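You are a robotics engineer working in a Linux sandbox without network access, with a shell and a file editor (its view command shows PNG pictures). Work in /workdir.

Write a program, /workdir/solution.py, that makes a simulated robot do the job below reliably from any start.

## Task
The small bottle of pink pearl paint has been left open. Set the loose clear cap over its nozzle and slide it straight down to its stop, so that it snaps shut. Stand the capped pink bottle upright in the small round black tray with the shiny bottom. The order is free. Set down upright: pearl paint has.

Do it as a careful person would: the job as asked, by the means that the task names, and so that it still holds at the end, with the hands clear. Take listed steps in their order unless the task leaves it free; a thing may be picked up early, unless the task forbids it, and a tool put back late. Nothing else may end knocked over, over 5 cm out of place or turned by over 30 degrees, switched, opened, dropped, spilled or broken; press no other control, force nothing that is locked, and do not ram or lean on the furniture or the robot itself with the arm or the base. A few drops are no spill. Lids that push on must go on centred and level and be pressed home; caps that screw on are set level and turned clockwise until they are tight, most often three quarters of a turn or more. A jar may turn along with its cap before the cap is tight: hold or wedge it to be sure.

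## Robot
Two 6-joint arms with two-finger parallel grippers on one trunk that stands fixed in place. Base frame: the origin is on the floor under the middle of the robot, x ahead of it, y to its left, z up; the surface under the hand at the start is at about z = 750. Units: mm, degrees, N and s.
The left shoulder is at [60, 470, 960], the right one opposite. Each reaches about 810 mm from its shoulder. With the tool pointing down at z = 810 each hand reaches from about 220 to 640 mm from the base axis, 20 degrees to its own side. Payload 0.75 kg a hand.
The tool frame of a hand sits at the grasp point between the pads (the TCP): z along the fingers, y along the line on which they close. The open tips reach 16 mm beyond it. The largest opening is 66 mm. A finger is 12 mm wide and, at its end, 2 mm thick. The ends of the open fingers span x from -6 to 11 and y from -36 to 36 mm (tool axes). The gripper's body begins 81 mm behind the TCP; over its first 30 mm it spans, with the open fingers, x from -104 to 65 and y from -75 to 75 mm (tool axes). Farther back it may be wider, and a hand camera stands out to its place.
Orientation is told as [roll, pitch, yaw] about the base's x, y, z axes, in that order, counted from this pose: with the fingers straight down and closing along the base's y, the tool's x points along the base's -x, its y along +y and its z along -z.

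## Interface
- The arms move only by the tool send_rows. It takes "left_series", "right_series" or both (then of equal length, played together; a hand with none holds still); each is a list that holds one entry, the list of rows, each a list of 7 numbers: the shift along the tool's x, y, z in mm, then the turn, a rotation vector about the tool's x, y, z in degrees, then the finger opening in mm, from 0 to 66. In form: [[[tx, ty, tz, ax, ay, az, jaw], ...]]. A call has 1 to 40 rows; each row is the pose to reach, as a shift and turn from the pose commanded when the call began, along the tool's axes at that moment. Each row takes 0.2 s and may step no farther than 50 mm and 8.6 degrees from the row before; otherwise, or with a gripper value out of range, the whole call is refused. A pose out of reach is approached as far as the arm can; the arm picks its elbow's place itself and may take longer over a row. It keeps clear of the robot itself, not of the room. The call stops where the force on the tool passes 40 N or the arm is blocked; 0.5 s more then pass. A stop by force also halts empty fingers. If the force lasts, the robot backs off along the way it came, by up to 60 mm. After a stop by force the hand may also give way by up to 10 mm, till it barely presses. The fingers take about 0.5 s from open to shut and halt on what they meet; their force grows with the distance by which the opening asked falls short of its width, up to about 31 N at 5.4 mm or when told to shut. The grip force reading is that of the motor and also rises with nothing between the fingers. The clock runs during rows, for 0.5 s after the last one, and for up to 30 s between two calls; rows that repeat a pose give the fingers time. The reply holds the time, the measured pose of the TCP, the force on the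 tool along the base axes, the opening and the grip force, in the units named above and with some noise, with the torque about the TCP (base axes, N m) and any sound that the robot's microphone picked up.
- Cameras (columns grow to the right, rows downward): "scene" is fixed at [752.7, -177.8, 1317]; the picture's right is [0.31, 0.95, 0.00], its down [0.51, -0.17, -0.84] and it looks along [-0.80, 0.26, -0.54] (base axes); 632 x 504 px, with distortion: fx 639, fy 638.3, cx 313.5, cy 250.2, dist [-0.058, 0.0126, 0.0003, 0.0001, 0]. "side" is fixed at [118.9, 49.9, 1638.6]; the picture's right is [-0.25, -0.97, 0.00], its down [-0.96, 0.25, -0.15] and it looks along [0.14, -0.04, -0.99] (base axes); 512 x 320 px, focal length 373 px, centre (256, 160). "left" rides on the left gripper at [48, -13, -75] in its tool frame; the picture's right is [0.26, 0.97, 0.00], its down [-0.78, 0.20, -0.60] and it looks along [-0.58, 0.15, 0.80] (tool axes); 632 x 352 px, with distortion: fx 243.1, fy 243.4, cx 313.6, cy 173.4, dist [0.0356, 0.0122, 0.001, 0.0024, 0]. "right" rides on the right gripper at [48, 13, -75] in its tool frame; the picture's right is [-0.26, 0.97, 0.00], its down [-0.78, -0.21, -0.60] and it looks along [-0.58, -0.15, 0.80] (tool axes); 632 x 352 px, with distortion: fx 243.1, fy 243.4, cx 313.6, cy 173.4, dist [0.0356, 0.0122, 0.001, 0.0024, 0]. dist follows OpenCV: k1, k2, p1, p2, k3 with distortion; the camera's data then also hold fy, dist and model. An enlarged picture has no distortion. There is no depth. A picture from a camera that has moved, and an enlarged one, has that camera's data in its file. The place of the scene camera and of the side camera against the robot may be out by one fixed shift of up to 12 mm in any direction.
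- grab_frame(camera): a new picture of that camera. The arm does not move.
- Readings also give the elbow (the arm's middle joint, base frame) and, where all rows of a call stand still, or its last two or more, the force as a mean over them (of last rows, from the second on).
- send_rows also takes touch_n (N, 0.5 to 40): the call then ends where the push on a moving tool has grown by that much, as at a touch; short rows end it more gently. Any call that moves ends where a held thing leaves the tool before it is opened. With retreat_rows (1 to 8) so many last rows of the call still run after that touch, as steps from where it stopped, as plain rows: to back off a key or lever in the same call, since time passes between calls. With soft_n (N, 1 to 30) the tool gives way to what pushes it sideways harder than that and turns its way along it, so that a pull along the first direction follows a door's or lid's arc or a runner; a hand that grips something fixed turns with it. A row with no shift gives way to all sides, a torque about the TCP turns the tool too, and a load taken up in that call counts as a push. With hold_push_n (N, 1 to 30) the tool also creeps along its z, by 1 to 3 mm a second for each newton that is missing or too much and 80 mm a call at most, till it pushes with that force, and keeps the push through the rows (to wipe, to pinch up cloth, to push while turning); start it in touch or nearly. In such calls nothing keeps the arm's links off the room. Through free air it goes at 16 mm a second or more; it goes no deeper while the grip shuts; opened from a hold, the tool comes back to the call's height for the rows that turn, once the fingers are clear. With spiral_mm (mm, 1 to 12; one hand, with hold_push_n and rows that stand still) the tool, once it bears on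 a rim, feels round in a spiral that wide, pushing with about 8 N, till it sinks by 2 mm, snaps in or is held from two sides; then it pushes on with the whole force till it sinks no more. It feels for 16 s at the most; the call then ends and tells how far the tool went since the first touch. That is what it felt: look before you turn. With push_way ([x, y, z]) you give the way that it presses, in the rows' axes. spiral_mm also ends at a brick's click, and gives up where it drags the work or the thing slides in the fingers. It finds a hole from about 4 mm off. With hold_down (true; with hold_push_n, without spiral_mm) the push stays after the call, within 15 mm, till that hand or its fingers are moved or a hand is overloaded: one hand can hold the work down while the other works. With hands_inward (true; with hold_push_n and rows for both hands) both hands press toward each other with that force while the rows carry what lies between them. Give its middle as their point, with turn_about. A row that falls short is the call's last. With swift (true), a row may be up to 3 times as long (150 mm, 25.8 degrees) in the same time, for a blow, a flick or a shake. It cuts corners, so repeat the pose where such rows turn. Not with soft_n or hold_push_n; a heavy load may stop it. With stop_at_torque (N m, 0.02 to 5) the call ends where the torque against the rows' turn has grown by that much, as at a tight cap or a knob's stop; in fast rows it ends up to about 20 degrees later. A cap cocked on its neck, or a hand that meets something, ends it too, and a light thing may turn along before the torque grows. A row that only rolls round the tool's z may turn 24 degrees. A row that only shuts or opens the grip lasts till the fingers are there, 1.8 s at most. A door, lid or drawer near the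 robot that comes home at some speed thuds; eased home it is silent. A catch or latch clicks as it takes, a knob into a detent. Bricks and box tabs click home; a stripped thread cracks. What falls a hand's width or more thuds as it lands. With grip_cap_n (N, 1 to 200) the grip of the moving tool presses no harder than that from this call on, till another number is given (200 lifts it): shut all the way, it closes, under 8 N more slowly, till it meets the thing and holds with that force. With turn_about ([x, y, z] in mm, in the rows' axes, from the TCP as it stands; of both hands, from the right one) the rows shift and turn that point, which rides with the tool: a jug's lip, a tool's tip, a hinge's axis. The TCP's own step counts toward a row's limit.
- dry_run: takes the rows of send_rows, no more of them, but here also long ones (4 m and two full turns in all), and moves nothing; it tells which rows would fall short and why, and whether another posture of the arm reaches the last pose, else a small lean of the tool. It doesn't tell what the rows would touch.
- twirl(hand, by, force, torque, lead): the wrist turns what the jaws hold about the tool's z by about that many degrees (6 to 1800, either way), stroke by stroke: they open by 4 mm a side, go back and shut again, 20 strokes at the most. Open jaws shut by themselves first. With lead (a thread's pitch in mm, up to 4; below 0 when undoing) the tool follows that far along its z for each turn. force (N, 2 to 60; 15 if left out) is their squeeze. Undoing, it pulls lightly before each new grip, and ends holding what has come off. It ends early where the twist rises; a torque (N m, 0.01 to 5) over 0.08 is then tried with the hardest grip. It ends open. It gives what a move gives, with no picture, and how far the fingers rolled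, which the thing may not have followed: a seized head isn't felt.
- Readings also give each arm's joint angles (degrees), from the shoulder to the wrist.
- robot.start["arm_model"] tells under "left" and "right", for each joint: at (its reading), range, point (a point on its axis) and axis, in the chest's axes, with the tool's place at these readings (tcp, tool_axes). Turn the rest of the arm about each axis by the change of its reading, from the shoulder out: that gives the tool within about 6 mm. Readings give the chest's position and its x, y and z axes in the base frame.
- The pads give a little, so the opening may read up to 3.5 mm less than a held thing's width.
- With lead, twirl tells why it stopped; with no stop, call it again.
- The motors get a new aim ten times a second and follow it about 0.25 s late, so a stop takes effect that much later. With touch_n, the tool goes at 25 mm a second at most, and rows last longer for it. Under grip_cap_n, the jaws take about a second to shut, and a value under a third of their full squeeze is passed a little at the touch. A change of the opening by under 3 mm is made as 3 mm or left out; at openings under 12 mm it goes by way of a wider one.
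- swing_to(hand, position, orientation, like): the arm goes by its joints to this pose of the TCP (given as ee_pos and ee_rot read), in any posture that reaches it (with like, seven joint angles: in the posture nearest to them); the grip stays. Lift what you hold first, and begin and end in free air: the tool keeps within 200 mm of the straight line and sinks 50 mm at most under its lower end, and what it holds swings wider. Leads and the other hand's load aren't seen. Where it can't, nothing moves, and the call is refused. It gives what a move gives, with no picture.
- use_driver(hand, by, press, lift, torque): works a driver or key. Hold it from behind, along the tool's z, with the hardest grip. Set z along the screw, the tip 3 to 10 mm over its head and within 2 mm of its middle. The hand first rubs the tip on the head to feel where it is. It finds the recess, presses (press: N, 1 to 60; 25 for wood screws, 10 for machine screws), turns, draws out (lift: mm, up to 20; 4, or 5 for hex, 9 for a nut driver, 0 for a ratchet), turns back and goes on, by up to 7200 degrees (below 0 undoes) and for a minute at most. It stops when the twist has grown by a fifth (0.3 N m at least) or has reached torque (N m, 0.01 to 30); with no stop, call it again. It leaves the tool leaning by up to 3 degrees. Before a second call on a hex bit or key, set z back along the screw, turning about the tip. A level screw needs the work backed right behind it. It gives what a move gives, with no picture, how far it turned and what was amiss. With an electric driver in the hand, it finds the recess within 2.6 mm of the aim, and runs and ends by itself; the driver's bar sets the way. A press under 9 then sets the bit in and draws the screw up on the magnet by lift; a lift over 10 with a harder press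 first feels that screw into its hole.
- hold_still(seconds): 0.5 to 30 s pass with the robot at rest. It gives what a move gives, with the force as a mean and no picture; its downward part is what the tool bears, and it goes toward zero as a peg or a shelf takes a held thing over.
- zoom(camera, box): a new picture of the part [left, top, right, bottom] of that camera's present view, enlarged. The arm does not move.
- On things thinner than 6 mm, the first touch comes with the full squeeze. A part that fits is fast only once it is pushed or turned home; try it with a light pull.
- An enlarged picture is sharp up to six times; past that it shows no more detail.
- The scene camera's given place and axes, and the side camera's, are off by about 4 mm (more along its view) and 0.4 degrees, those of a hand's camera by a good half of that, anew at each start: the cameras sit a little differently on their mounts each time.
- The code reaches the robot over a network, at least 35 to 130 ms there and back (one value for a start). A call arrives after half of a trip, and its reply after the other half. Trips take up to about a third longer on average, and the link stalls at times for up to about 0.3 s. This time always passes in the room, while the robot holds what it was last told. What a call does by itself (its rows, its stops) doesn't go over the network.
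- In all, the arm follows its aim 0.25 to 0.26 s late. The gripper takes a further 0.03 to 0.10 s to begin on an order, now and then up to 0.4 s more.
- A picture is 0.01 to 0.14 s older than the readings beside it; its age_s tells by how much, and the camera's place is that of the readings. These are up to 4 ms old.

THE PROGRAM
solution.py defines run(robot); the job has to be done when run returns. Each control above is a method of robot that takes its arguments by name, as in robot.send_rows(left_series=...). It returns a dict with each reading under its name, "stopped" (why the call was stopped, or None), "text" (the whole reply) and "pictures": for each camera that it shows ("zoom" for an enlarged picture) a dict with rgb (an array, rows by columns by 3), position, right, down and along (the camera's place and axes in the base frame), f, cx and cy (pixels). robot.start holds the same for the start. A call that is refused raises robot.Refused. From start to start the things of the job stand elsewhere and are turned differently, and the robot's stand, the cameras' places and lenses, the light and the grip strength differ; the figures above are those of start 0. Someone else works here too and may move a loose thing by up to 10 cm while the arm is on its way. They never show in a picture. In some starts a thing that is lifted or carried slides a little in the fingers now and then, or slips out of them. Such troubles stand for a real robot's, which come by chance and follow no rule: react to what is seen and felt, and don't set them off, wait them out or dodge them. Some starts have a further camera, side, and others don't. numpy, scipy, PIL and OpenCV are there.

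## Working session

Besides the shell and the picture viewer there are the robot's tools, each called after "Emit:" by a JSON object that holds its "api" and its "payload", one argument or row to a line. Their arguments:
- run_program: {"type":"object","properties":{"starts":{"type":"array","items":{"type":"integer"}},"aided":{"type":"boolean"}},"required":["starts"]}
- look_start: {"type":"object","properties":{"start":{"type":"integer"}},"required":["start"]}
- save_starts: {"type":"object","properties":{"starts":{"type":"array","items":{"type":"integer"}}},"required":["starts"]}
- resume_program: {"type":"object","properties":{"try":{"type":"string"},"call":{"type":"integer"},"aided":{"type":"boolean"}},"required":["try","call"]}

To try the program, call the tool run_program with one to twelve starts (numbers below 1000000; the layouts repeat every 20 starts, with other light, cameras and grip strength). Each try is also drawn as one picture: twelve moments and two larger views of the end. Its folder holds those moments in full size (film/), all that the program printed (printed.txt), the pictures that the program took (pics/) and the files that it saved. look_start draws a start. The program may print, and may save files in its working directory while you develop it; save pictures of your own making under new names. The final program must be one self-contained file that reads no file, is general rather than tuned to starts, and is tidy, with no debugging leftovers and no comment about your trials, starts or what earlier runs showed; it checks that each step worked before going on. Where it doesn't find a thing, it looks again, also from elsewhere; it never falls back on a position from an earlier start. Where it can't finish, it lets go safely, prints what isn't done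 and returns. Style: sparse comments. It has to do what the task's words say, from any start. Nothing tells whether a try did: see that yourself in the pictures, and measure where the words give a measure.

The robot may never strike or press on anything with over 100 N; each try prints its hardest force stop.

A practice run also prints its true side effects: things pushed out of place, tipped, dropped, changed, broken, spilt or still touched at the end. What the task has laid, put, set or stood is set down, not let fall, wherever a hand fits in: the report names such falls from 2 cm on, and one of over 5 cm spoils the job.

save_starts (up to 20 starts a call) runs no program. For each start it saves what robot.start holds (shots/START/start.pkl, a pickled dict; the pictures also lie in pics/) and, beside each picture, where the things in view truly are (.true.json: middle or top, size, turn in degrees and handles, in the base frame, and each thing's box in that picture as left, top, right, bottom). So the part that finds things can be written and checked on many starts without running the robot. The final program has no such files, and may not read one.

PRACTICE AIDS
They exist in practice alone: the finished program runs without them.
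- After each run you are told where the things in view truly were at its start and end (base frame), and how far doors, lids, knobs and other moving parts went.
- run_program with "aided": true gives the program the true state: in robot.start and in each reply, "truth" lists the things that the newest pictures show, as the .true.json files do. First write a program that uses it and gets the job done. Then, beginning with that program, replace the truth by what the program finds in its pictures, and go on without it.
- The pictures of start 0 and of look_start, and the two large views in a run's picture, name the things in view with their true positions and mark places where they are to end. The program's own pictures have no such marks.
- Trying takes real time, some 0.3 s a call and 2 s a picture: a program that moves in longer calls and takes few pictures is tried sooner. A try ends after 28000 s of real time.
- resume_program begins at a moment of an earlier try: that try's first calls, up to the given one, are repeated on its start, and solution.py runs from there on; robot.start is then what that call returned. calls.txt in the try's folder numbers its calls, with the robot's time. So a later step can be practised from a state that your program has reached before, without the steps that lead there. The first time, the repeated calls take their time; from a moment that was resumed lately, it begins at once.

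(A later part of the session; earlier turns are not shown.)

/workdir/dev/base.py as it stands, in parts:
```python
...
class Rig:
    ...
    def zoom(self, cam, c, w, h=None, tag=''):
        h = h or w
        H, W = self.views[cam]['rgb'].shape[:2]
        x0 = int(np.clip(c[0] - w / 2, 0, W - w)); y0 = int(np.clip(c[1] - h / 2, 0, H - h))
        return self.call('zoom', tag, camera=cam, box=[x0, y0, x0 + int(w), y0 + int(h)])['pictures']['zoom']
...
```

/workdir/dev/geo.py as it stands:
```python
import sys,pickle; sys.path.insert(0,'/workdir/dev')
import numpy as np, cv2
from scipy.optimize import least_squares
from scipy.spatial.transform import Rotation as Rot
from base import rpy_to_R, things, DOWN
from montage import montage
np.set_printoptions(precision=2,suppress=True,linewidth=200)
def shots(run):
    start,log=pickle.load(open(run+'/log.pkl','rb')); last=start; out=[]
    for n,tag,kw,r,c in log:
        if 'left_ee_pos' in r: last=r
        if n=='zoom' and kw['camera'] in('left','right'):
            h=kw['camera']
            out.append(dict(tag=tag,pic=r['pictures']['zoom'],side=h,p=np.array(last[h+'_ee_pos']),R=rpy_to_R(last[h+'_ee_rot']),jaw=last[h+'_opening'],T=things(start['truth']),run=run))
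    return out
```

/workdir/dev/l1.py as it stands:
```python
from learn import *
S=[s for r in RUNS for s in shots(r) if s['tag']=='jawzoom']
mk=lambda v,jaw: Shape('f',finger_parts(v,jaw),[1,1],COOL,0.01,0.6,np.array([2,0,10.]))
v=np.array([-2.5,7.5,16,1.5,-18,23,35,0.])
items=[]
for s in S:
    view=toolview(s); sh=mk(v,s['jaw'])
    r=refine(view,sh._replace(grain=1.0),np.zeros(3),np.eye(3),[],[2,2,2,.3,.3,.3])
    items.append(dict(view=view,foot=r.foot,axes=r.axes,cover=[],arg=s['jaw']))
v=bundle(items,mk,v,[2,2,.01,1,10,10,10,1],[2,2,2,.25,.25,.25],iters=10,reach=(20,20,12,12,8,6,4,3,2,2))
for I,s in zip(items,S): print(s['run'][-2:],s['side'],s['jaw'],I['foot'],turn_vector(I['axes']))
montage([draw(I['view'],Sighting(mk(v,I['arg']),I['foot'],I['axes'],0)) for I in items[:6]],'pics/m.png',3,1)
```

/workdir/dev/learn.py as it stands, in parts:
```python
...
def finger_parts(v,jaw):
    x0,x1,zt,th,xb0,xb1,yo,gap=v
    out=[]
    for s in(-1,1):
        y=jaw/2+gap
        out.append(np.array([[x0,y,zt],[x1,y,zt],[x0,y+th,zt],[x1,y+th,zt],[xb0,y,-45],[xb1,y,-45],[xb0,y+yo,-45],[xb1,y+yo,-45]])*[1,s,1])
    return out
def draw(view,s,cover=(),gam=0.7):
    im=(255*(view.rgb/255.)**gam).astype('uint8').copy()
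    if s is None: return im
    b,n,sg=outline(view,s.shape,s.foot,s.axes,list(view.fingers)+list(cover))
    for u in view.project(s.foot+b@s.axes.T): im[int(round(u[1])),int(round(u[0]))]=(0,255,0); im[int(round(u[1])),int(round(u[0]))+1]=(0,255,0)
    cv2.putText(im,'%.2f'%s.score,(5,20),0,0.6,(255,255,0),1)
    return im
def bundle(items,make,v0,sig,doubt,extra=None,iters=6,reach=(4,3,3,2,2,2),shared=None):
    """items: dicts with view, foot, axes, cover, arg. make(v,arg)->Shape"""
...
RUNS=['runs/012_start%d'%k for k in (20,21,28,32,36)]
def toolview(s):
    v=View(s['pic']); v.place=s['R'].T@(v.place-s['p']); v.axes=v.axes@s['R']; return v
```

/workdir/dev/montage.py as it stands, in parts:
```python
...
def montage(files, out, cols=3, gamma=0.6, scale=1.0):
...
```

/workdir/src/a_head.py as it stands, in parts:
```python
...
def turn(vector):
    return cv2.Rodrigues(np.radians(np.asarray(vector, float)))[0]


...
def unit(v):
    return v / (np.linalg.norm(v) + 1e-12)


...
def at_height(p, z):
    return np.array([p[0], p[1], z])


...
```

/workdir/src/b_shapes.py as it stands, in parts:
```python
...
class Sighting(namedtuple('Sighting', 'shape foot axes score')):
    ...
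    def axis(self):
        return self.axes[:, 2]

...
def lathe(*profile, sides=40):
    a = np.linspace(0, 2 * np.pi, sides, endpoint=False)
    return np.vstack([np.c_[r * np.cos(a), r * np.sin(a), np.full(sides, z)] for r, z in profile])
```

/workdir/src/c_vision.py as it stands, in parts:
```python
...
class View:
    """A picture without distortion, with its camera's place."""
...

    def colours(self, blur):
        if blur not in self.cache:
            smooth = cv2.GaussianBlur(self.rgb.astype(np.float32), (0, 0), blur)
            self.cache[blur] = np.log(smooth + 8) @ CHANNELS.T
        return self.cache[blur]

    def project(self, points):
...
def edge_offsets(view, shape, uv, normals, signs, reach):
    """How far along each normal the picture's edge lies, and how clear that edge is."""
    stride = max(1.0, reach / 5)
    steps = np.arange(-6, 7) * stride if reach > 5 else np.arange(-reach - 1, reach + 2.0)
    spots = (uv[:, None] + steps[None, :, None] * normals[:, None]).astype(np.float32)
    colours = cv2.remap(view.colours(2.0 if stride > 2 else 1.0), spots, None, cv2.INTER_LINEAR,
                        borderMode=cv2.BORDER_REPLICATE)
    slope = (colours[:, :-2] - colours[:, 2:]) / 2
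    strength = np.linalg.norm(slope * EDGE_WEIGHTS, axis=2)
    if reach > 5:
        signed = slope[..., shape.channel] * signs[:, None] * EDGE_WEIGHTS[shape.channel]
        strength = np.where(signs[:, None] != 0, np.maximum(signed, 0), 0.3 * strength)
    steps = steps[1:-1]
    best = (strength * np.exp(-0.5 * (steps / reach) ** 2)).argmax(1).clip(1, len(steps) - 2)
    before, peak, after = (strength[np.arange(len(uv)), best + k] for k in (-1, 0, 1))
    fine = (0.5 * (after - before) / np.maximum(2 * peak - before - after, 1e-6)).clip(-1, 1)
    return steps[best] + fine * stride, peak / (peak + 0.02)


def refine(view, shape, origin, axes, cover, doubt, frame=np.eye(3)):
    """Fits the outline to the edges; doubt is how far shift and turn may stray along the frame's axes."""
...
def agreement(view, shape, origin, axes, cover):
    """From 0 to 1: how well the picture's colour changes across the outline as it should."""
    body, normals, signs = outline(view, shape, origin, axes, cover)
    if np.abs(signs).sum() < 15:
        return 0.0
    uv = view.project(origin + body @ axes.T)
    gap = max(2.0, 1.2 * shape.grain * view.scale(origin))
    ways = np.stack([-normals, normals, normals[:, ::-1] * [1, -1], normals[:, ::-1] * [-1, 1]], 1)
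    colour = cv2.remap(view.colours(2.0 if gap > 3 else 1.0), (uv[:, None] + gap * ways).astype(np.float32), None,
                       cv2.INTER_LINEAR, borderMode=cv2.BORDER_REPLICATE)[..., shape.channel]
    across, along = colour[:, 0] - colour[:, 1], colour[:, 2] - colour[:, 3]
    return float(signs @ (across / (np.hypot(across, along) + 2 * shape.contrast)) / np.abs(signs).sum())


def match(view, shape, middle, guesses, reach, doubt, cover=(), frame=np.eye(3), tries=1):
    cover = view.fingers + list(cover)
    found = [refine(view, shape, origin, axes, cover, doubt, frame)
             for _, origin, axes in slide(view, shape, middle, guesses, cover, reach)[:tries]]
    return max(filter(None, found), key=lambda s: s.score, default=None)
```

View /workdir/pics/m.png

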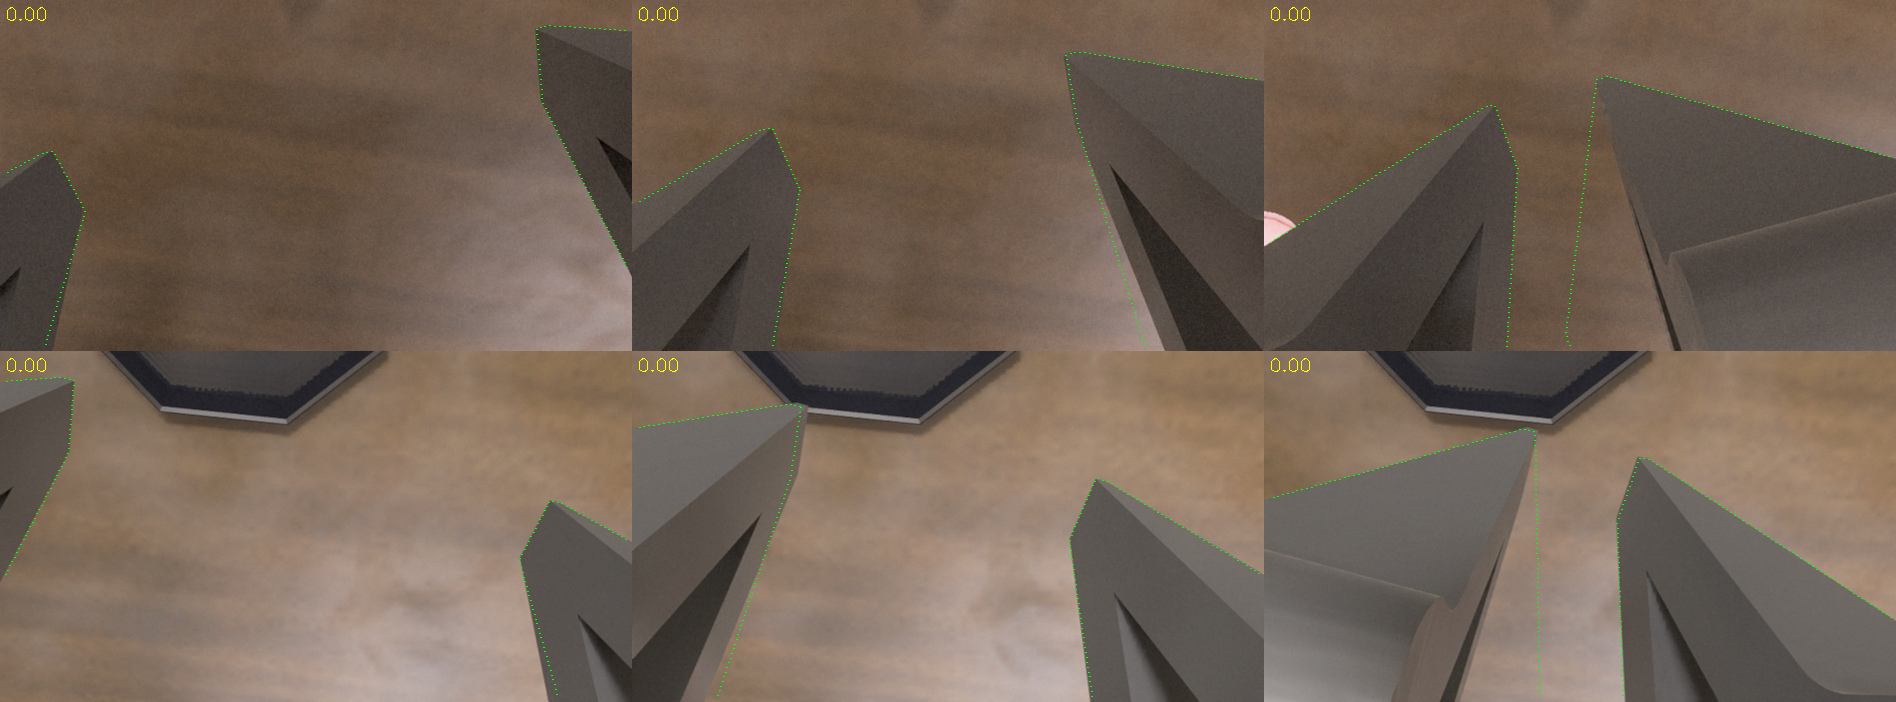

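```bash
cd /workdir; python3 - <<'E'
import re
s=open('dev/learn.py').read()
s=s.replace("x0,x1,zt,th,xb0,xb1,yo,gap=v","x0,x1,zt,th,xb0,xb1,yo,gap,yi=v").replace("[xb0,y,-45],[xb1,y,-45]","[xb0,y+yi,-45],[xb1,y+yi,-45]")
open('dev/learn.py','w').write(s)
s=open('dev/l1.py').read()
s=s.replace("v=np.array([-2.5,7.5,16,1.5,-18,23,35,0.])","v=np.array([-2.5,8,16,1.5,-15,20,30,0.,4.5])").replace("[2,2,.01,1,10,10,10,1]","[2,2,.01,1,10,10,10,1,5]")
open('dev/l1.py','w').write(s)
E
python3 dev/l1.py
```

```text
med resid 0.14343805611133575 v [ -2.     7.97  16.     1.84 -24.3   20.11  29.75  -0.06   6.41]
20 right 65.9 [ 1.27 -1.43 -1.87] [-0.41  0.16 -0.33]
20 right 40.0 [ 1.09 -1.59 -1.57] [-0.19  0.14 -0.33]
20 right 14.0 [ 1.29 -1.33 -2.01] [0.21 0.33 0.49]
20 left 65.9 [-0.55  0.64 -1.67] [0.15 0.13 0.31]
20 left 40.0 [-0.73  0.66 -1.34] [0.29 0.23 0.46]
20 left 14.0 [-0.85  0.48 -1.45] [-0.14  0.35 -0.07]
21 right 66.0 [0.66 0.73 3.85] [-0.28  0.17 -0.27]
21 right 40.0 [0.39 0.96 4.24] [-0.37  0.29 -0.47]
21 right 14.0 [-0.08  1.05  5.24] [0.14 0.23 0.15]
21 left 66.0 [ 1.16  0.81 -2.01] [0.02 0.06 0.44]
21 left 40.0 [ 0.91  0.29 -1.86] [0.08 0.09 0.4 ]
21 left 14.0 [ 0.62  0.1  -1.52] [-0.28  0.21 -0.05]
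28 right 66.0 [-0.96  1.1   0.95] [-0.18  0.16 -0.46]
28 right 40.0 [-0.92  1.23  1.11] [-0.23  0.19 -0.51]
28 right 13.9 [-1.03  1.33  1.  ] [0.12 0.22 0.  ]
28 left 66.0 [ 1.43 -0.23 -3.73] [0.11 0.07 0.28]
28 left 40.0 [ 1.35 -0.25 -3.65] [0.24 0.14 0.41]
28 left 13.9 [ 1.62 -0.51 -4.17] [-0.27  0.2  -0.19]
32 right 66.0 [ 1.36 -1.39 -1.24] [-0.21  0.22 -0.47]
32 right 39.9 [ 1.08 -1.08 -0.93] [ 0.02  0.37 -0.32]
32 right 14.1 [ 0.78 -0.92 -0.52] [0.35 0.55 0.19]
32 left 66.0 [ 1.22  0.45 -2.82] [0.21 0.15 0.18]
32 left 39.9 [ 1.32  0.37 -2.84] [0.08 0.32 0.21]
32 left 14.1 [ 1.07  0.22 -1.74] [-0.12  0.35 -0.08]
36 right 66.0 [-1.24 -0.75  3.67] [-0.56  0.2  -0.16]
36 right 40.0 [-1.54 -0.86  3.73] [-0.32  0.29  0.  ]
36 right 13.9 [-0.57 -0.5   2.01] [-0.15  0.44  0.56]
36 left 66.0 [ 1.74  1.42 -3.45] [0.31 0.29 0.11]
36 left 40.0 [ 1.82  1.05 -3.33] [0.43 0.56 0.19]
36 left 13.9 [ 2.56  0.63 -5.78] [-0.01  0.77 -0.57]
```

```bash
cd /workdir; cat >> dev/learn.py <<'E'
FV=np.array([-2,8,16,1.85,-24.3,20.1,29.8,0,6.4])
def FING(jaw): return Shape('f',finger_parts(FV,jaw),[1,1],COOL,0.01,1.0,np.array([2,0,10.]))
_m={}
def mount(s):
    k=(s['run'],s['side'])
    if k not in _m:
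        js=[t for t in shots(s['run']) if t['side']==s['side'] and t['tag']=='jawzoom'] or [s]
        t=js[0]; r=refine(toolview(t),FING(t['jaw']),np.zeros(3),np.eye(3),[],[2,2,3,.2,.2,.2]); _m[k]=(r.foot,r.axes)
    return _m[k]
def worldview(s):
    v=toolview(s); o,A=mount(s)
    v.place=s['p']+s['R']@(A.T@(v.place-o)); v.axes=v.axes@A@s['R'].T
    v.fingers=[s['p']+c@s['R'].T for c in FING(s['jaw']).parts]
    return v
def mk_bottle(v,arg=None):
    rl,z0,zl,rs,z1,r2,z2,r3,z3,r4,z4,rc,zc0,rc1,zc1,rc2,zc2,rn,zn0,rn1,zn1,rt,zt=v
    return Shape('bottle',[lathe((rl,z0),(rl,zl)),lathe((rs,zl),(rs,z1),(r2,z2),(r3,z3),(r4,z4)),lathe((rc,zc0),(rc1,zc1),(rc2,zc2)),lathe((rn,zn0),(rn1,zn1),(rt,zt))],[-1,1,0,1],PINK,0.02,1.0,np.array([0,0,45.]))
BV=np.array([12.6,4,41,12.4,47,11.8,50,10,52.6,7.5,54,7.4,54,7.3,63.8,6.6,65,4.25,65,4.1,68,1.2,82])
def mk_cap(v,arg=None):
    r0,r1,z1,r2,z2,r3,z3,rn,zn,rn1,zn1,rt,zt=v
    return Shape('cap',[lathe((r0,0),(r1,z1),(r2,z2),(r3,z3)),lathe((rn,zn),(rn1,zn1),(rt,zt))],[1,0],PINK,0.004,0.5,np.array([0,0,9.]))
CV=np.array([6.2,6.0,9,5.3,12,3.3,15,2.7,15,2.6,19.5,1.8,21])
LEANS=[turn([a,b,0]) for a in(-4,0,4) for b in(-4,0,4)]
E
cat > dev/l2.py <<'E'
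from learn import *
import time
items=[];t0=time.time()
for s in [s for r in RUNS for s in shots(r) if s['tag']=='bottlezoom']:
    view=worldview(s); r=match(view,mk_bottle(BV),at_height(s['T']['bottle'],795),LEANS,30,[10,10,8,4,4,1])
    items.append(dict(view=view,foot=r.foot,axes=r.axes,cover=view.fingers,s=s,score=r.score))
print(time.time()-t0)
for r,names in(('runs/007_start17',None),):
  for s in shots(r):
    if s['side']=='left':
        view=View(s['pic']); r=match(view,mk_bottle(BV),at_height(s['T']['bottle'],795),LEANS,10,[10,10,8,4,4,1])
        print(s['tag'],r and r.score)
        if r and r.score>.5: items.append(dict(view=view,foot=r.foot,axes=r.axes,cover=view.fingers,s=s,score=r.score))
sig=np.ones(len(BV))*0.7; sig[[0,-1]]=0.02; sig[[1,2]]=2
v=bundle(items,mk_bottle,BV,sig,[10,10,8,4,4,1],iters=8,reach=(5,4,4,3,3,2,2,2))
for I in items: print(I['s']['run'][-2:],I['s']['p'],I['foot']-at_height(I['s']['T']['bottle'],750),np.degrees(I['axes'][:2,2]),round(I['score'],2))
montage([draw(I['view'],Sighting(mk_bottle(v),I['foot'],I['axes'],I['score'])) for I in items[:3]+items[6:9]+items[15:]],'pics/m.png',3,1)
E
python3 dev/l2.py
```

```text
1.4302394390106201
bottle 0.6914644399401518
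nozzle 0.7752055405843549
cap 0.7122949166462208
cap 0.2084473692890036
med resid 0.25965625047683716 v [12.59  6.55 39.47 12.62 44.34 11.6  48.77  9.83 52.27  7.25 53.57  7.55 53.46  7.57 62.78  6.86 65.02  4.3  65.24  4.03 68.65  1.3  82.  ]
20 [224.2 -25.2 899.8] [5.96 0.85 6.04] [-2.9   0.28] 0.71
20 [223.6 -25.4 870.1] [4.23 1.83 4.21] [-2.82  0.15] 0.68
20 [223.7 -25.3 872.8] [-2.69  7.5   5.62] [-1.49 -1.3 ] 0.74
21 [299.6  43.9 899. ] [-5.71 -2.51  7.21] [ 1.53 -1.03] 0.74
21 [298.9  43.1 869.7] [-4.82 -3.02  6.12] [ 1.54 -1.07] 0.75
21 [300.8  43.3 869. ] [-3.98 -4.4   3.41] [ 2.1  -1.55] 0.74
28 [ 259.9 -144.3  903.5] [-9.79  2.53  7.84] [ 1.94 -2.16] 0.72
28 [ 259.1 -145.5  870.6] [-7.47  1.14  5.63] [ 1.97 -2.1 ] 0.72
28 [ 258.5 -145.5  873.2] [-5.14 -2.63  3.49] [ 2.52 -2.61] 0.72
32 [356.9  16.5 898.9] [ 0.98 -1.17  7.44] [-0.89 -0.26] 0.69
32 [357.   17.3 868.8] [ 0.79 -0.71  5.94] [-0.82 -0.15] 0.71
32 [356.5  17.8 869. ] [ 0.45 -2.02  4.79] [-1.23  0.27] 0.71
36 [313.  -51.1 900.2] [1.19 0.37 6.3 ] [-1.43  0.07] 0.7
36 [311.9 -52.6 870.4] [0.37 0.79 4.92] [-1.29  0.08] 0.71
36 [311.  -51.2 872.6] [-0.95  1.18  4.31] [-1.33  0.27] 0.71
17 [336.6 -19.7 799.6] [ 9.23 11.7   1.65] [ 1.94 -0.77] 0.69
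17 [336.6 -19.7 799.6] [ 9.21 11.34  1.84] [1.52 0.28] 0.78
17 [336.6 -19.7 799.6] [12.23  1.55 -0.57] [ 2.91 -0.12] 0.71
```

View /workdir/pics/m.png

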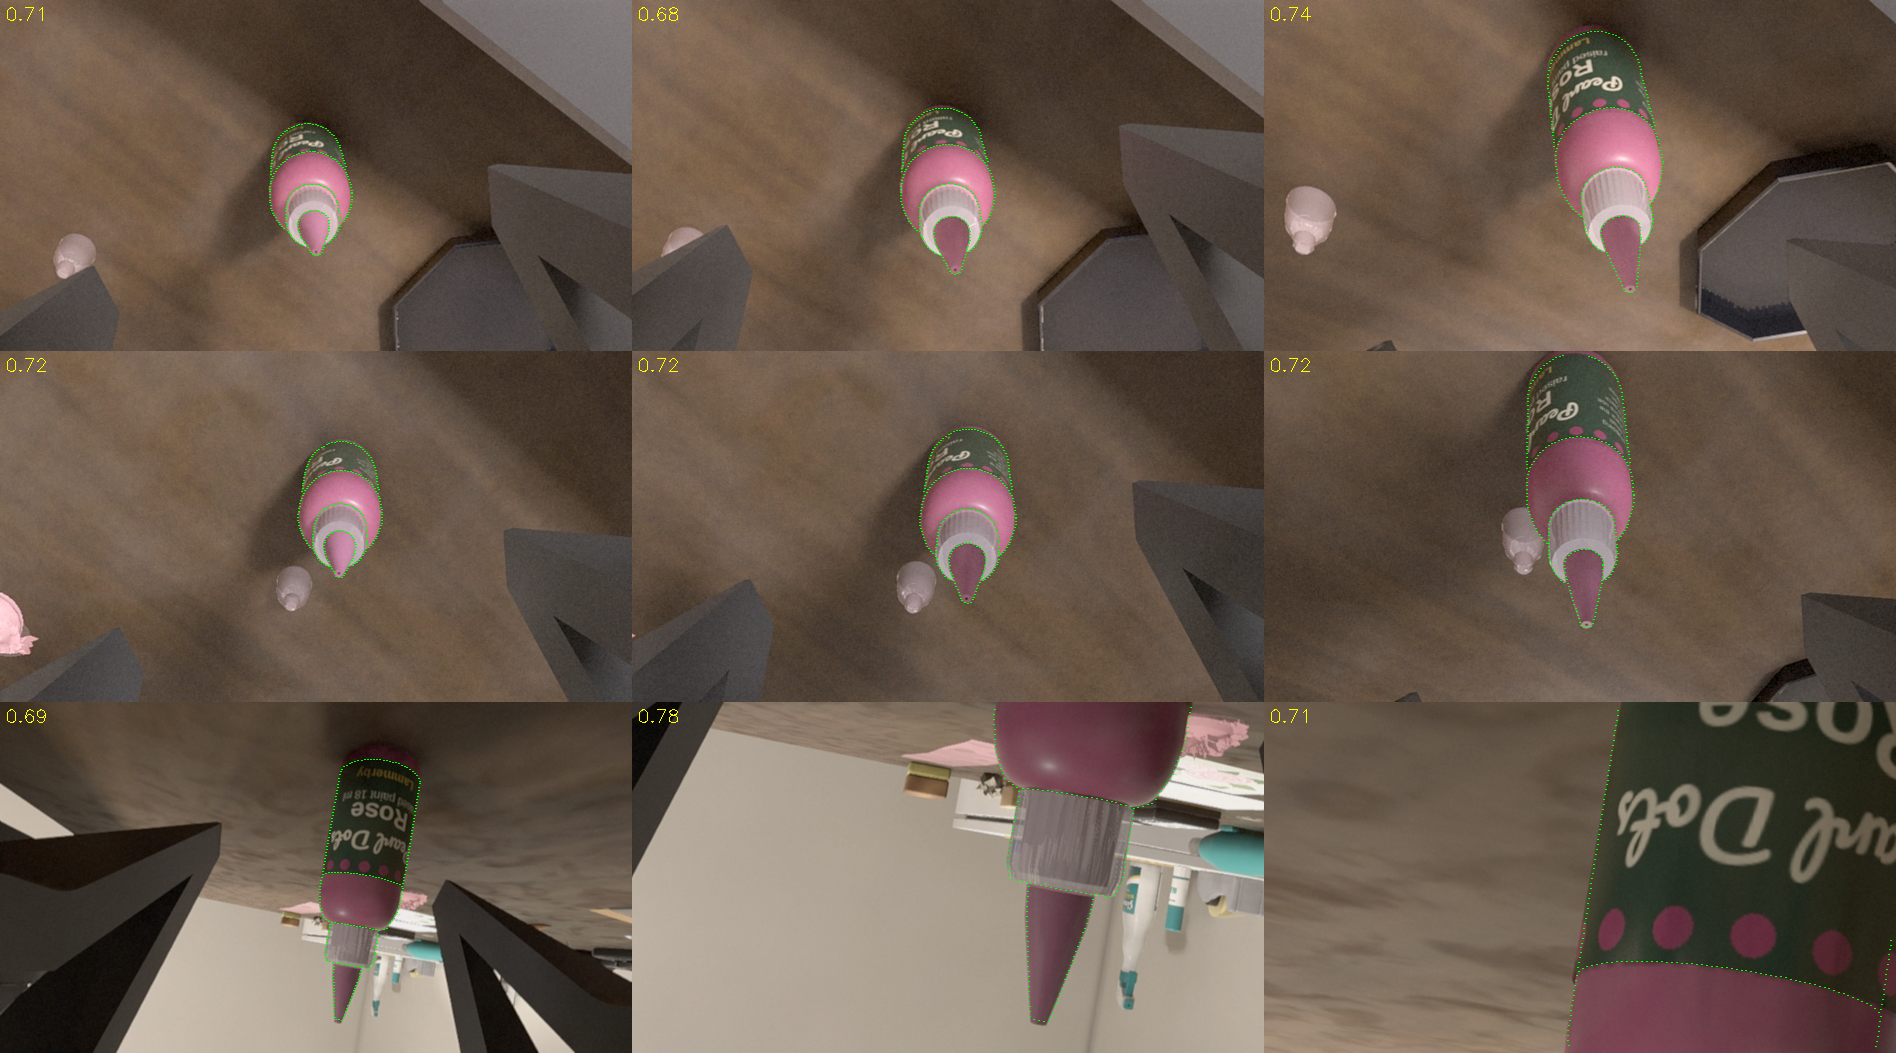

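```bash
cd /workdir; python3 - <<'E'
s=open('src/c_vision.py').read()
s=s.replace('''    def colours(self, blur):
        if blur not in self.cache:
            smooth = cv2.GaussianBlur(self.rgb.astype(np.float32), (0, 0), blur)
            self.cache[blur] = np.log(smooth + 8) @ CHANNELS.T
        return self.cache[blur]
''','''    def smooth(self, blur):
        if blur not in self.cache:
            self.cache[blur] = cv2.GaussianBlur(self.rgb.astype(np.float32), (0, 0), blur) + 8
        return self.cache[blur]

    def colours(self, blur):
        return np.log(self.smooth(blur)) @ CHANNELS.T

    def sample(self, uv, blur):
        return cv2.remap(self.smooth(blur), uv.astype(np.float32), None, cv2.INTER_LINEAR,
                         borderMode=cv2.BORDER_REPLICATE)
''')
s=s.replace('''    spots = (uv[:, None] + steps[None, :, None] * normals[:, None]).astype(np.float32)
    colours = cv2.remap(view.colours(2.0 if stride > 2 else 1.0), spots, None, cv2.INTER_LINEAR,
                        borderMode=cv2.BORDER_REPLICATE)
''','''    rgb = view.sample(uv[:, None] + steps[None, :, None] * normals[:, None], 2.0 if stride > 2 else 1.0)
    colours = (np.log(rgb) if reach > 5 else rgb / rgb.mean(1, keepdims=True)) @ CHANNELS.T
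''')
s=s.replace('''    colour = cv2.remap(view.colours(2.0 if gap > 3 else 1.0), (uv[:, None] + gap * ways).astype(np.float32), None,
                       cv2.INTER_LINEAR, borderMode=cv2.BORDER_REPLICATE)[..., shape.channel]
''','''    colour = np.log(view.sample(uv[:, None] + gap * ways, 2.0 if gap > 3 else 1.0)) @ CHANNELS[shape.channel]
''')
open('src/c_vision.py','w').write(s)
E
cat > dev/l2.py <<'E'
from learn import *
BV=np.array([12.59,6.55,39.47,12.6,44.34,11.6,48.77,9.83,52.27,7.25,53.57,7.55,53.46,7.57,62.78,6.86,65.02,4.3,65.24,4.03,68.65,1.3,82.])
items=[]
for s in [s for r in RUNS for s in shots(r) if s['tag']=='bottlezoom']:
    view=worldview(s); r=match(view,mk_bottle(BV),at_height(s['T']['bottle'],795),LEANS,30,[10,10,8,4,4,1])
    items.append(dict(view=view,foot=r.foot,axes=r.axes,cover=view.fingers,s=s,score=r.score))
for s in shots('runs/007_start17'):
    if s['side']=='left' and s['tag'] in('bottle','nozzle'):
        view=View(s['pic']); r=match(view,mk_bottle(BV),at_height(s['T']['bottle'],795),LEANS,10,[10,10,8,4,4,1])
        items.append(dict(view=view,foot=r.foot,axes=r.axes,cover=view.fingers,s=s,score=r.score))
for free in (0,1):
    def extra(H,g,v,n,items):
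        for k in range(0,15,3):
            a=np.zeros(len(H)); a[n+6*k+2]=1; a[n+6*k+8]=-1; r=items[k]['foot'][2]-items[k+1]['foot'][2]
            H+=np.outer(a,a)/0.3**2*free; g-=a*r/0.3**2*free
    sig=np.ones(len(BV))*3; sig[-1]=0.02
    if not free: sig[0]=0.01
    v=bundle(items,mk_bottle,BV,sig,[30,30,30,4,4,1],iters=8,reach=(5,4,4,3,3,2,2,2),extra=extra)
    print(np.array([I['foot'][2]-750 for I in items[:15]]).reshape(5,3).T)
E
python3 dev/l2.py
```

```text
med resid 0.18336020410060883 v [12.59  6.18 39.26 12.7  41.33 12.04 47.09 10.25 51.32  7.03 53.19  7.58 53.    7.58 61.85  6.97 64.38  4.46 64.78  4.04 68.87  1.1  82.  ]
[[4.11 5.15 5.78 5.27 4.32]
 [3.23 4.83 4.57 4.43 3.66]
 [5.18 2.83 3.01 4.04 3.65]]
med resid 0.18966682255268097 v [12.74  5.28 38.74 12.86 41.07 12.18 46.79  9.9  51.91  7.33 53.7   7.69 52.66  7.68 61.66  7.05 64.2   4.52 64.57  4.09 68.75  1.12 82.  ]
[[1.84 3.22 3.27 3.01 2.17]
 [1.81 3.23 3.21 2.98 2.16]
 [4.   1.59 1.8  2.87 2.44]]
```

```bash
cd /workdir; cat >> dev/learn.py <<'E'
BV=np.array([12.7,5.6,38.9,12.78,41.5,12.1,47.0,10.1,51.6,7.2,53.5,7.64,52.9,7.64,61.8,7.0,64.3,4.5,64.7,4.07,68.8,1.1,82.])
def loadpic(f):
    j=json.load(open(f[:-4]+'.json')); j['rgb']=np.array(Image.open(f).convert('RGB')); return j
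E
cat > dev/l3.py <<'E'
from learn import *
items=[]
for s in [s for r in RUNS for s in shots(r) if s['tag']=='capzoom']:
    view=worldview(s); r=match(view,mk_cap(CV),at_height(s['T']['cap'],759),[np.eye(3)],30,[10,10,8,4,4,1])
    items.append(dict(view=view,foot=r.foot,axes=r.axes,cover=view.fingers,s=s,score=r.score))
for f in sorted(glob.glob('runs/013_start24/pics/*zoom.png')):
    view=View(loadpic(f)); r=match(view,mk_cap(CV),np.array([320,-120,759.]),[np.eye(3)],30,[10,10,8,4,4,1])
    items.append(dict(view=view,foot=r.foot,axes=r.axes,cover=view.fingers,s=None,score=r.score))
L=[s for s in shots('runs/007_start17') if s['side']=='right'][:2]+[s for s in shots('runs/008_start17') if s['side']=='right'][:2]
for s in L:
    view=worldview(s); mid=at_height(s['T']['cap'],759) if s['p'][2]<810 else s['p']-[0,0,11]
    r=match(view,mk_cap(CV),mid,[np.eye(3)],10,[10,10,8,4,4,1]); print(s['tag'],s['p'],mount(s)[0],r.score)
    items.append(dict(view=view,foot=r.foot,axes=r.axes,cover=view.fingers,s=s,score=r.score))
def extra(H,g,v,n,items):
    for k in range(0,10,2):
        a=np.zeros(len(H)); a[n+6*k+2]=1; a[n+6*k+8]=-1; r=items[k]['foot'][2]-items[k+1]['foot'][2]
        H+=np.outer(a,a)/0.5**2; g-=a*r/0.5**2
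sig=np.ones(len(CV))*1.5
v=bundle(items,mk_cap,CV,sig,[30,30,30,4,4,1],iters=10,reach=(5,5,5,4,4,3,3,2,2,2),extra=extra)
for I in items: print(I['foot']-[0,0,750],np.degrees(I['axes'][:2,2]),round(I['score'],2))
montage([draw(I['view'],Sighting(mk_cap(v),I['foot'],I['axes'],I['score']))[:,100:530] for I in [items[k] for k in(1,4,5,12,13,14,15,16)]],'pics/m.png',4,1)
E
python3 dev/l3.py
```

```text
 [ 367.5 -117.8  809.9] [-0.15  2.33  1.52] 0.8763040875045347
 [ 367.1 -117.8  771.5] [-0.15  2.33  1.52] 0.8872998974941395
 [ 367.4 -117.8  770. ] [-0.81  1.95  2.26] 0.891305206453099
 [ 366.  -117.8  879.9] [-0.81  1.95  2.26] 0.8403402878277337
med resid 0.17432881891727448 v [ 7.39  6.86  7.9   6.19 11.58  4.01 15.4   3.11 16.19  2.92 19.72  2.09 21.27]
[322.87 -67.72  -0.28] [-1.34 -0.3 ] 0.79
[320.47 -66.42  -0.39] [-0.9  -0.85] 0.84
[415.1  -70.87   1.94] [ 2.41 -2.26] 0.79
[417.05 -71.82   1.85] [ 2.56 -2.64] 0.82
[ 312.34 -118.5     1.55] [ 3.9  -1.23] 0.76
[ 315.34 -120.24    1.58] [ 3.93 -1.24] 0.8
[ 470.99 -120.22    0.98] [ 0.04 -0.94] 0.8
[ 470.6  -119.53    0.88] [ 0.17 -1.49] 0.83
[ 419.63 -118.62    0.83] [ 0.37 -0.59] 0.79
[ 418.98 -117.51    0.74] [ 0.59 -1.1 ] 0.82
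[ 318.07 -122.05   -0.77] [-1.51 -1.54] 0.86
[ 316.46 -118.18   -2.3 ] [-1.79 -3.33] 0.87
[ 316.69 -117.26   -2.21] [-1.61 -3.36] 0.87
[ 371.25 -117.48    0.58] [-3.47  0.31] 0.88
[ 369.94 -117.9     0.62] [-3.91  0.38] 0.89
[ 369.62 -117.71    1.07] [-3.82  0.14] 0.89
[ 368.01 -117.64  110.74] [-3.7   0.34] 0.84
```

View /workdir/pics/m.png

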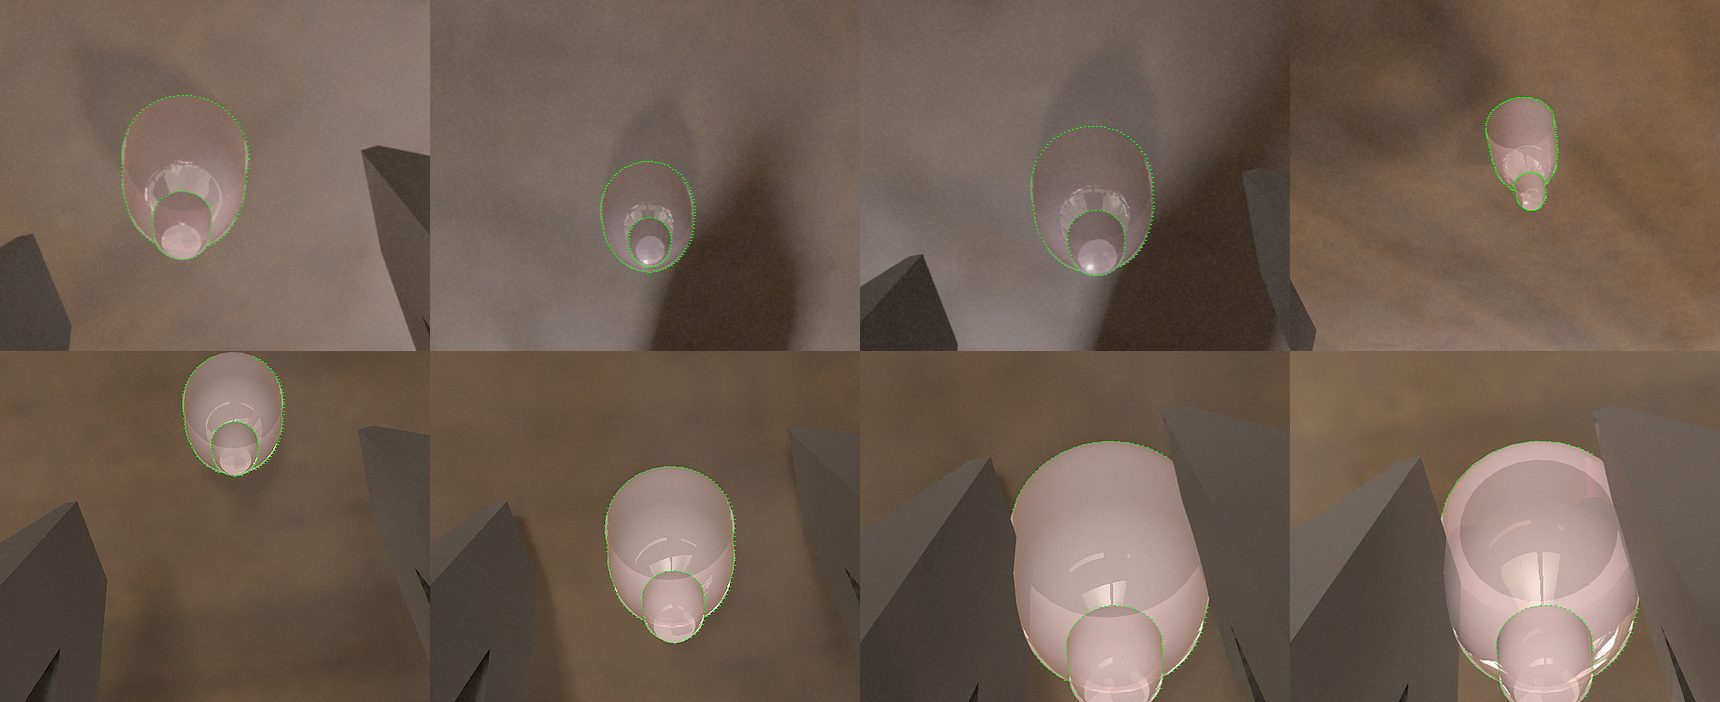

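```bash
cd /workdir; cat > dev/l3.py <<'E'
from learn import *
CV=np.array([7.39,6.86,7.9,6.19,11.58,4.01,15.4,3.11,16.19,2.92,19.72,2.09,21.27])
items=[]
for run in RUNS:
  s=[s for s in shots(run) if s['tag']=='bottlezoom'][1]
  b=match(worldview(s),mk_bottle(BV),at_height(s['T']['bottle'],795),LEANS,30,[30,30,30,4,4,1])
  for s in [s for s in shots(run) if s['tag']=='capzoom']:
    view=worldview(s); r=match(view,mk_cap(CV),at_height(s['T']['cap'],759),[np.eye(3)],30,[10,10,8,4,4,1])
    items.append(dict(view=view,foot=r.foot,axes=r.axes,cover=view.fingers,s=s,score=r.score,ax=b.axis))
for f in sorted(glob.glob('runs/013_start24/pics/*zoom.png')):
    view=View(loadpic(f)); r=match(view,mk_cap(CV),np.array([320,-120,759.]),[np.eye(3)],30,[10,10,8,4,4,1])
    items.append(dict(view=view,foot=r.foot,axes=r.axes,cover=view.fingers,s=None,score=r.score))
R8=[s for s in shots('runs/008_start17') if s['side']=='right']
L=[s for s in shots('runs/007_start17') if s['side']=='right'][:2]+R8[:2]
import learn; learn._m[('runs/008_start17','right')]=mount(L[0])
for s in L:
    view=worldview(s); mid=at_height(s['T']['cap'],759) if s['p'][2]<810 else s['p']-[0,0,11]
    r=match(view,mk_cap(CV),mid,[np.eye(3)],10,[10,10,8,4,4,1])
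    items.append(dict(view=view,foot=r.foot,axes=r.axes,cover=view.fingers,s=s,score=r.score,ax=unit(np.array([-1.6,-.3,57.3]))))
def extra(H,g,v,n,items):
    for k in range(0,10,2):
        a=np.zeros(len(H)); a[n+6*k+2]=1; a[n+6*k+8]=-1; r=items[k]['foot'][2]-items[k+1]['foot'][2]
        H+=np.outer(a,a)/0.5**2; g-=a*r/0.5**2
    for k,I in enumerate(items):
        if 'ax' in I:
            w=np.degrees(np.cross(I['axes'][:,2],I['ax']))
            for j in(0,1): H[n+6*k+3+j,n+6*k+3+j]+=1/.4**2; g[n+6*k+3+j]+=w[j]/.4**2
sig=np.ones(len(CV))*1.5
v=bundle(items,mk_cap,CV,sig,[30,30,30,10,10,1],iters=10,reach=(5,5,5,4,4,3,3,2,2,2),extra=extra)
for I in items:
    r=refine(I['view'],mk_cap(v),I['foot'],I['axes'],I['cover'],[10,10,10,5,5,1])
    print(r.foot-[0,0,750],np.degrees(r.axis[:2]),np.degrees(I.get('ax',UP)[:2]),round(r.score,2))
s=R8[1]; held=items[-1]; ims=[]
hf=s['R'].T@(held['foot']-s['p']); hA=s['R'].T@held['axes']; print('held',hf,hA[:,2])
for s in R8[2:]:
    view=worldview(s); c=Sighting(mk_cap(v),s['p']+s['R']@hf,s['R']@hA,0)
    b=match(view,mk_bottle(BV),at_height(s['T']['bottle'],795),[np.eye(3)],8,[10,10,10,4,4,1],cover=c.clouds)
    c2=refine(view,mk_cap(v),c.foot,c.axes,view.fingers,[2,.5,2,1,3,1])
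    print(s['p'],'bottle',b.foot,np.degrees(b.axis[:2]),round(b.score,2),'cap in bottle',b.axes.T@(c.foot-b.foot),'refit',c2.foot-c.foot,np.degrees(c2.axis[:2]),round(c2.score,2))
    ims+=[draw(view,b,c.clouds)[:,120:520],draw(view,c2)[:,120:520]]
montage(ims[:8],'pics/m.png',4,1)
E
python3 dev/l3.py
```

```text
med resid 0.2036631628870964 v [ 7.4   6.92  7.59  6.2  11.32  3.84 15.3   3.14 15.31  2.93 18.89  1.92 20.63]
[322.83 -67.63  -0.92] [-2.13  0.74] [-2.67  0.38] 0.76
[320.42 -66.33  -0.9 ] [-2.04  0.77] [-2.67  0.38] 0.79
[415.03 -70.76   1.31] [ 1.99 -1.3 ] [ 1.95 -0.83] 0.76
[416.97 -71.69   1.21] [ 1.9  -1.29] [ 1.95 -0.83] 0.78
[ 312.08 -118.51    0.47] [ 2.57 -1.18] [ 2.32 -1.81] 0.66
[ 315.21 -120.23    1.09] [ 2.32 -1.34] [ 2.32 -1.81] 0.72
[ 470.97 -120.13    0.35] [-0.3  0.3] [-0.4   0.16] 0.77
[ 470.57 -119.4     0.3 ] [-0.25  0.21] [-0.4   0.16] 0.8
[ 419.57 -118.52    0.17] [-0.27  0.49] [-0.92  0.36] 0.73
[ 418.91 -117.39    0.15] [-0.38  0.43] [-0.92  0.36] 0.76
[ 318.16 -121.95   -1.3 ] [0.07 0.34] [0. 0.] 0.85
[ 316.25 -118.45   -2.39] [0.71 0.11] [0. 0.] 0.86
[ 316.48 -117.54   -2.29] [0.96 0.25] [0. 0.] 0.87
[ 371.4  -117.52   -0.03] [-1.93 -0.05] [-1.6 -0.3] 0.86
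[ 369.97 -117.9     0.32] [-1.75 -0.17] [-1.6 -0.3] 0.87
[ 370.26 -118.13    0.11] [-1.53 -0.37] [-1.6 -0.3] 0.89
[ 368.63 -118.05  109.8 ] [-1.43 -0.19] [-1.6 -0.3] 0.85
held [-2.15 -0.21 20.15] [ 0. -0. -1.]
[338.6 -40.3 859.6] bottle [342.61 -39.36 751.92] [-1.61 -0.31] 0.78 cap in bottle [ 1.12 -0.68 87.61] refit [0.06 0.05 0.47] [-1.73 -0.3 ] 0.44
[339.1 -40.7 844.6] bottle [342.1  -39.46 751.59] [-1.58 -0.41] 0.66 cap in bottle [ 1.68 -1.   72.92] refit [-0.23  0.14  0.47] [-1.64  0.01] 0.21
[338.4 -41.2 835.9] bottle [342.01 -41.16 751.79] [-1.39 -0.18] 0.56 cap in bottle [ 0.64 -0.08 64.03] refit [-0.32  0.04  0.44] [-1.7  -0.01] 0.85
[339.5 -40.3 835.7] bottle [342.53 -41.04 752.05] [-1.23  0.58] 0.58 cap in bottle [ 1.11 -0.01 63.57] refit [-0.2   0.4   0.53] [-1.89 -0.46] 0.83
[340.  -39.3 835. ] bottle [342.92 -39.66 751.96] [-1.03  0.66] 0.57 cap in bottle [ 1.07 -0.36 62.97] refit [-0.19  0.11  0.33] [-1.57 -0.53] 0.86
[341.8 -36.4 834.9] bottle [342.83 -38.89 752.36] [0.68 2.4 ] 0.57 cap in bottle [ 1.3   0.17 62.6 ] refit [-0.38 -0.19  0.79] [0.11 0.82] 0.83
```

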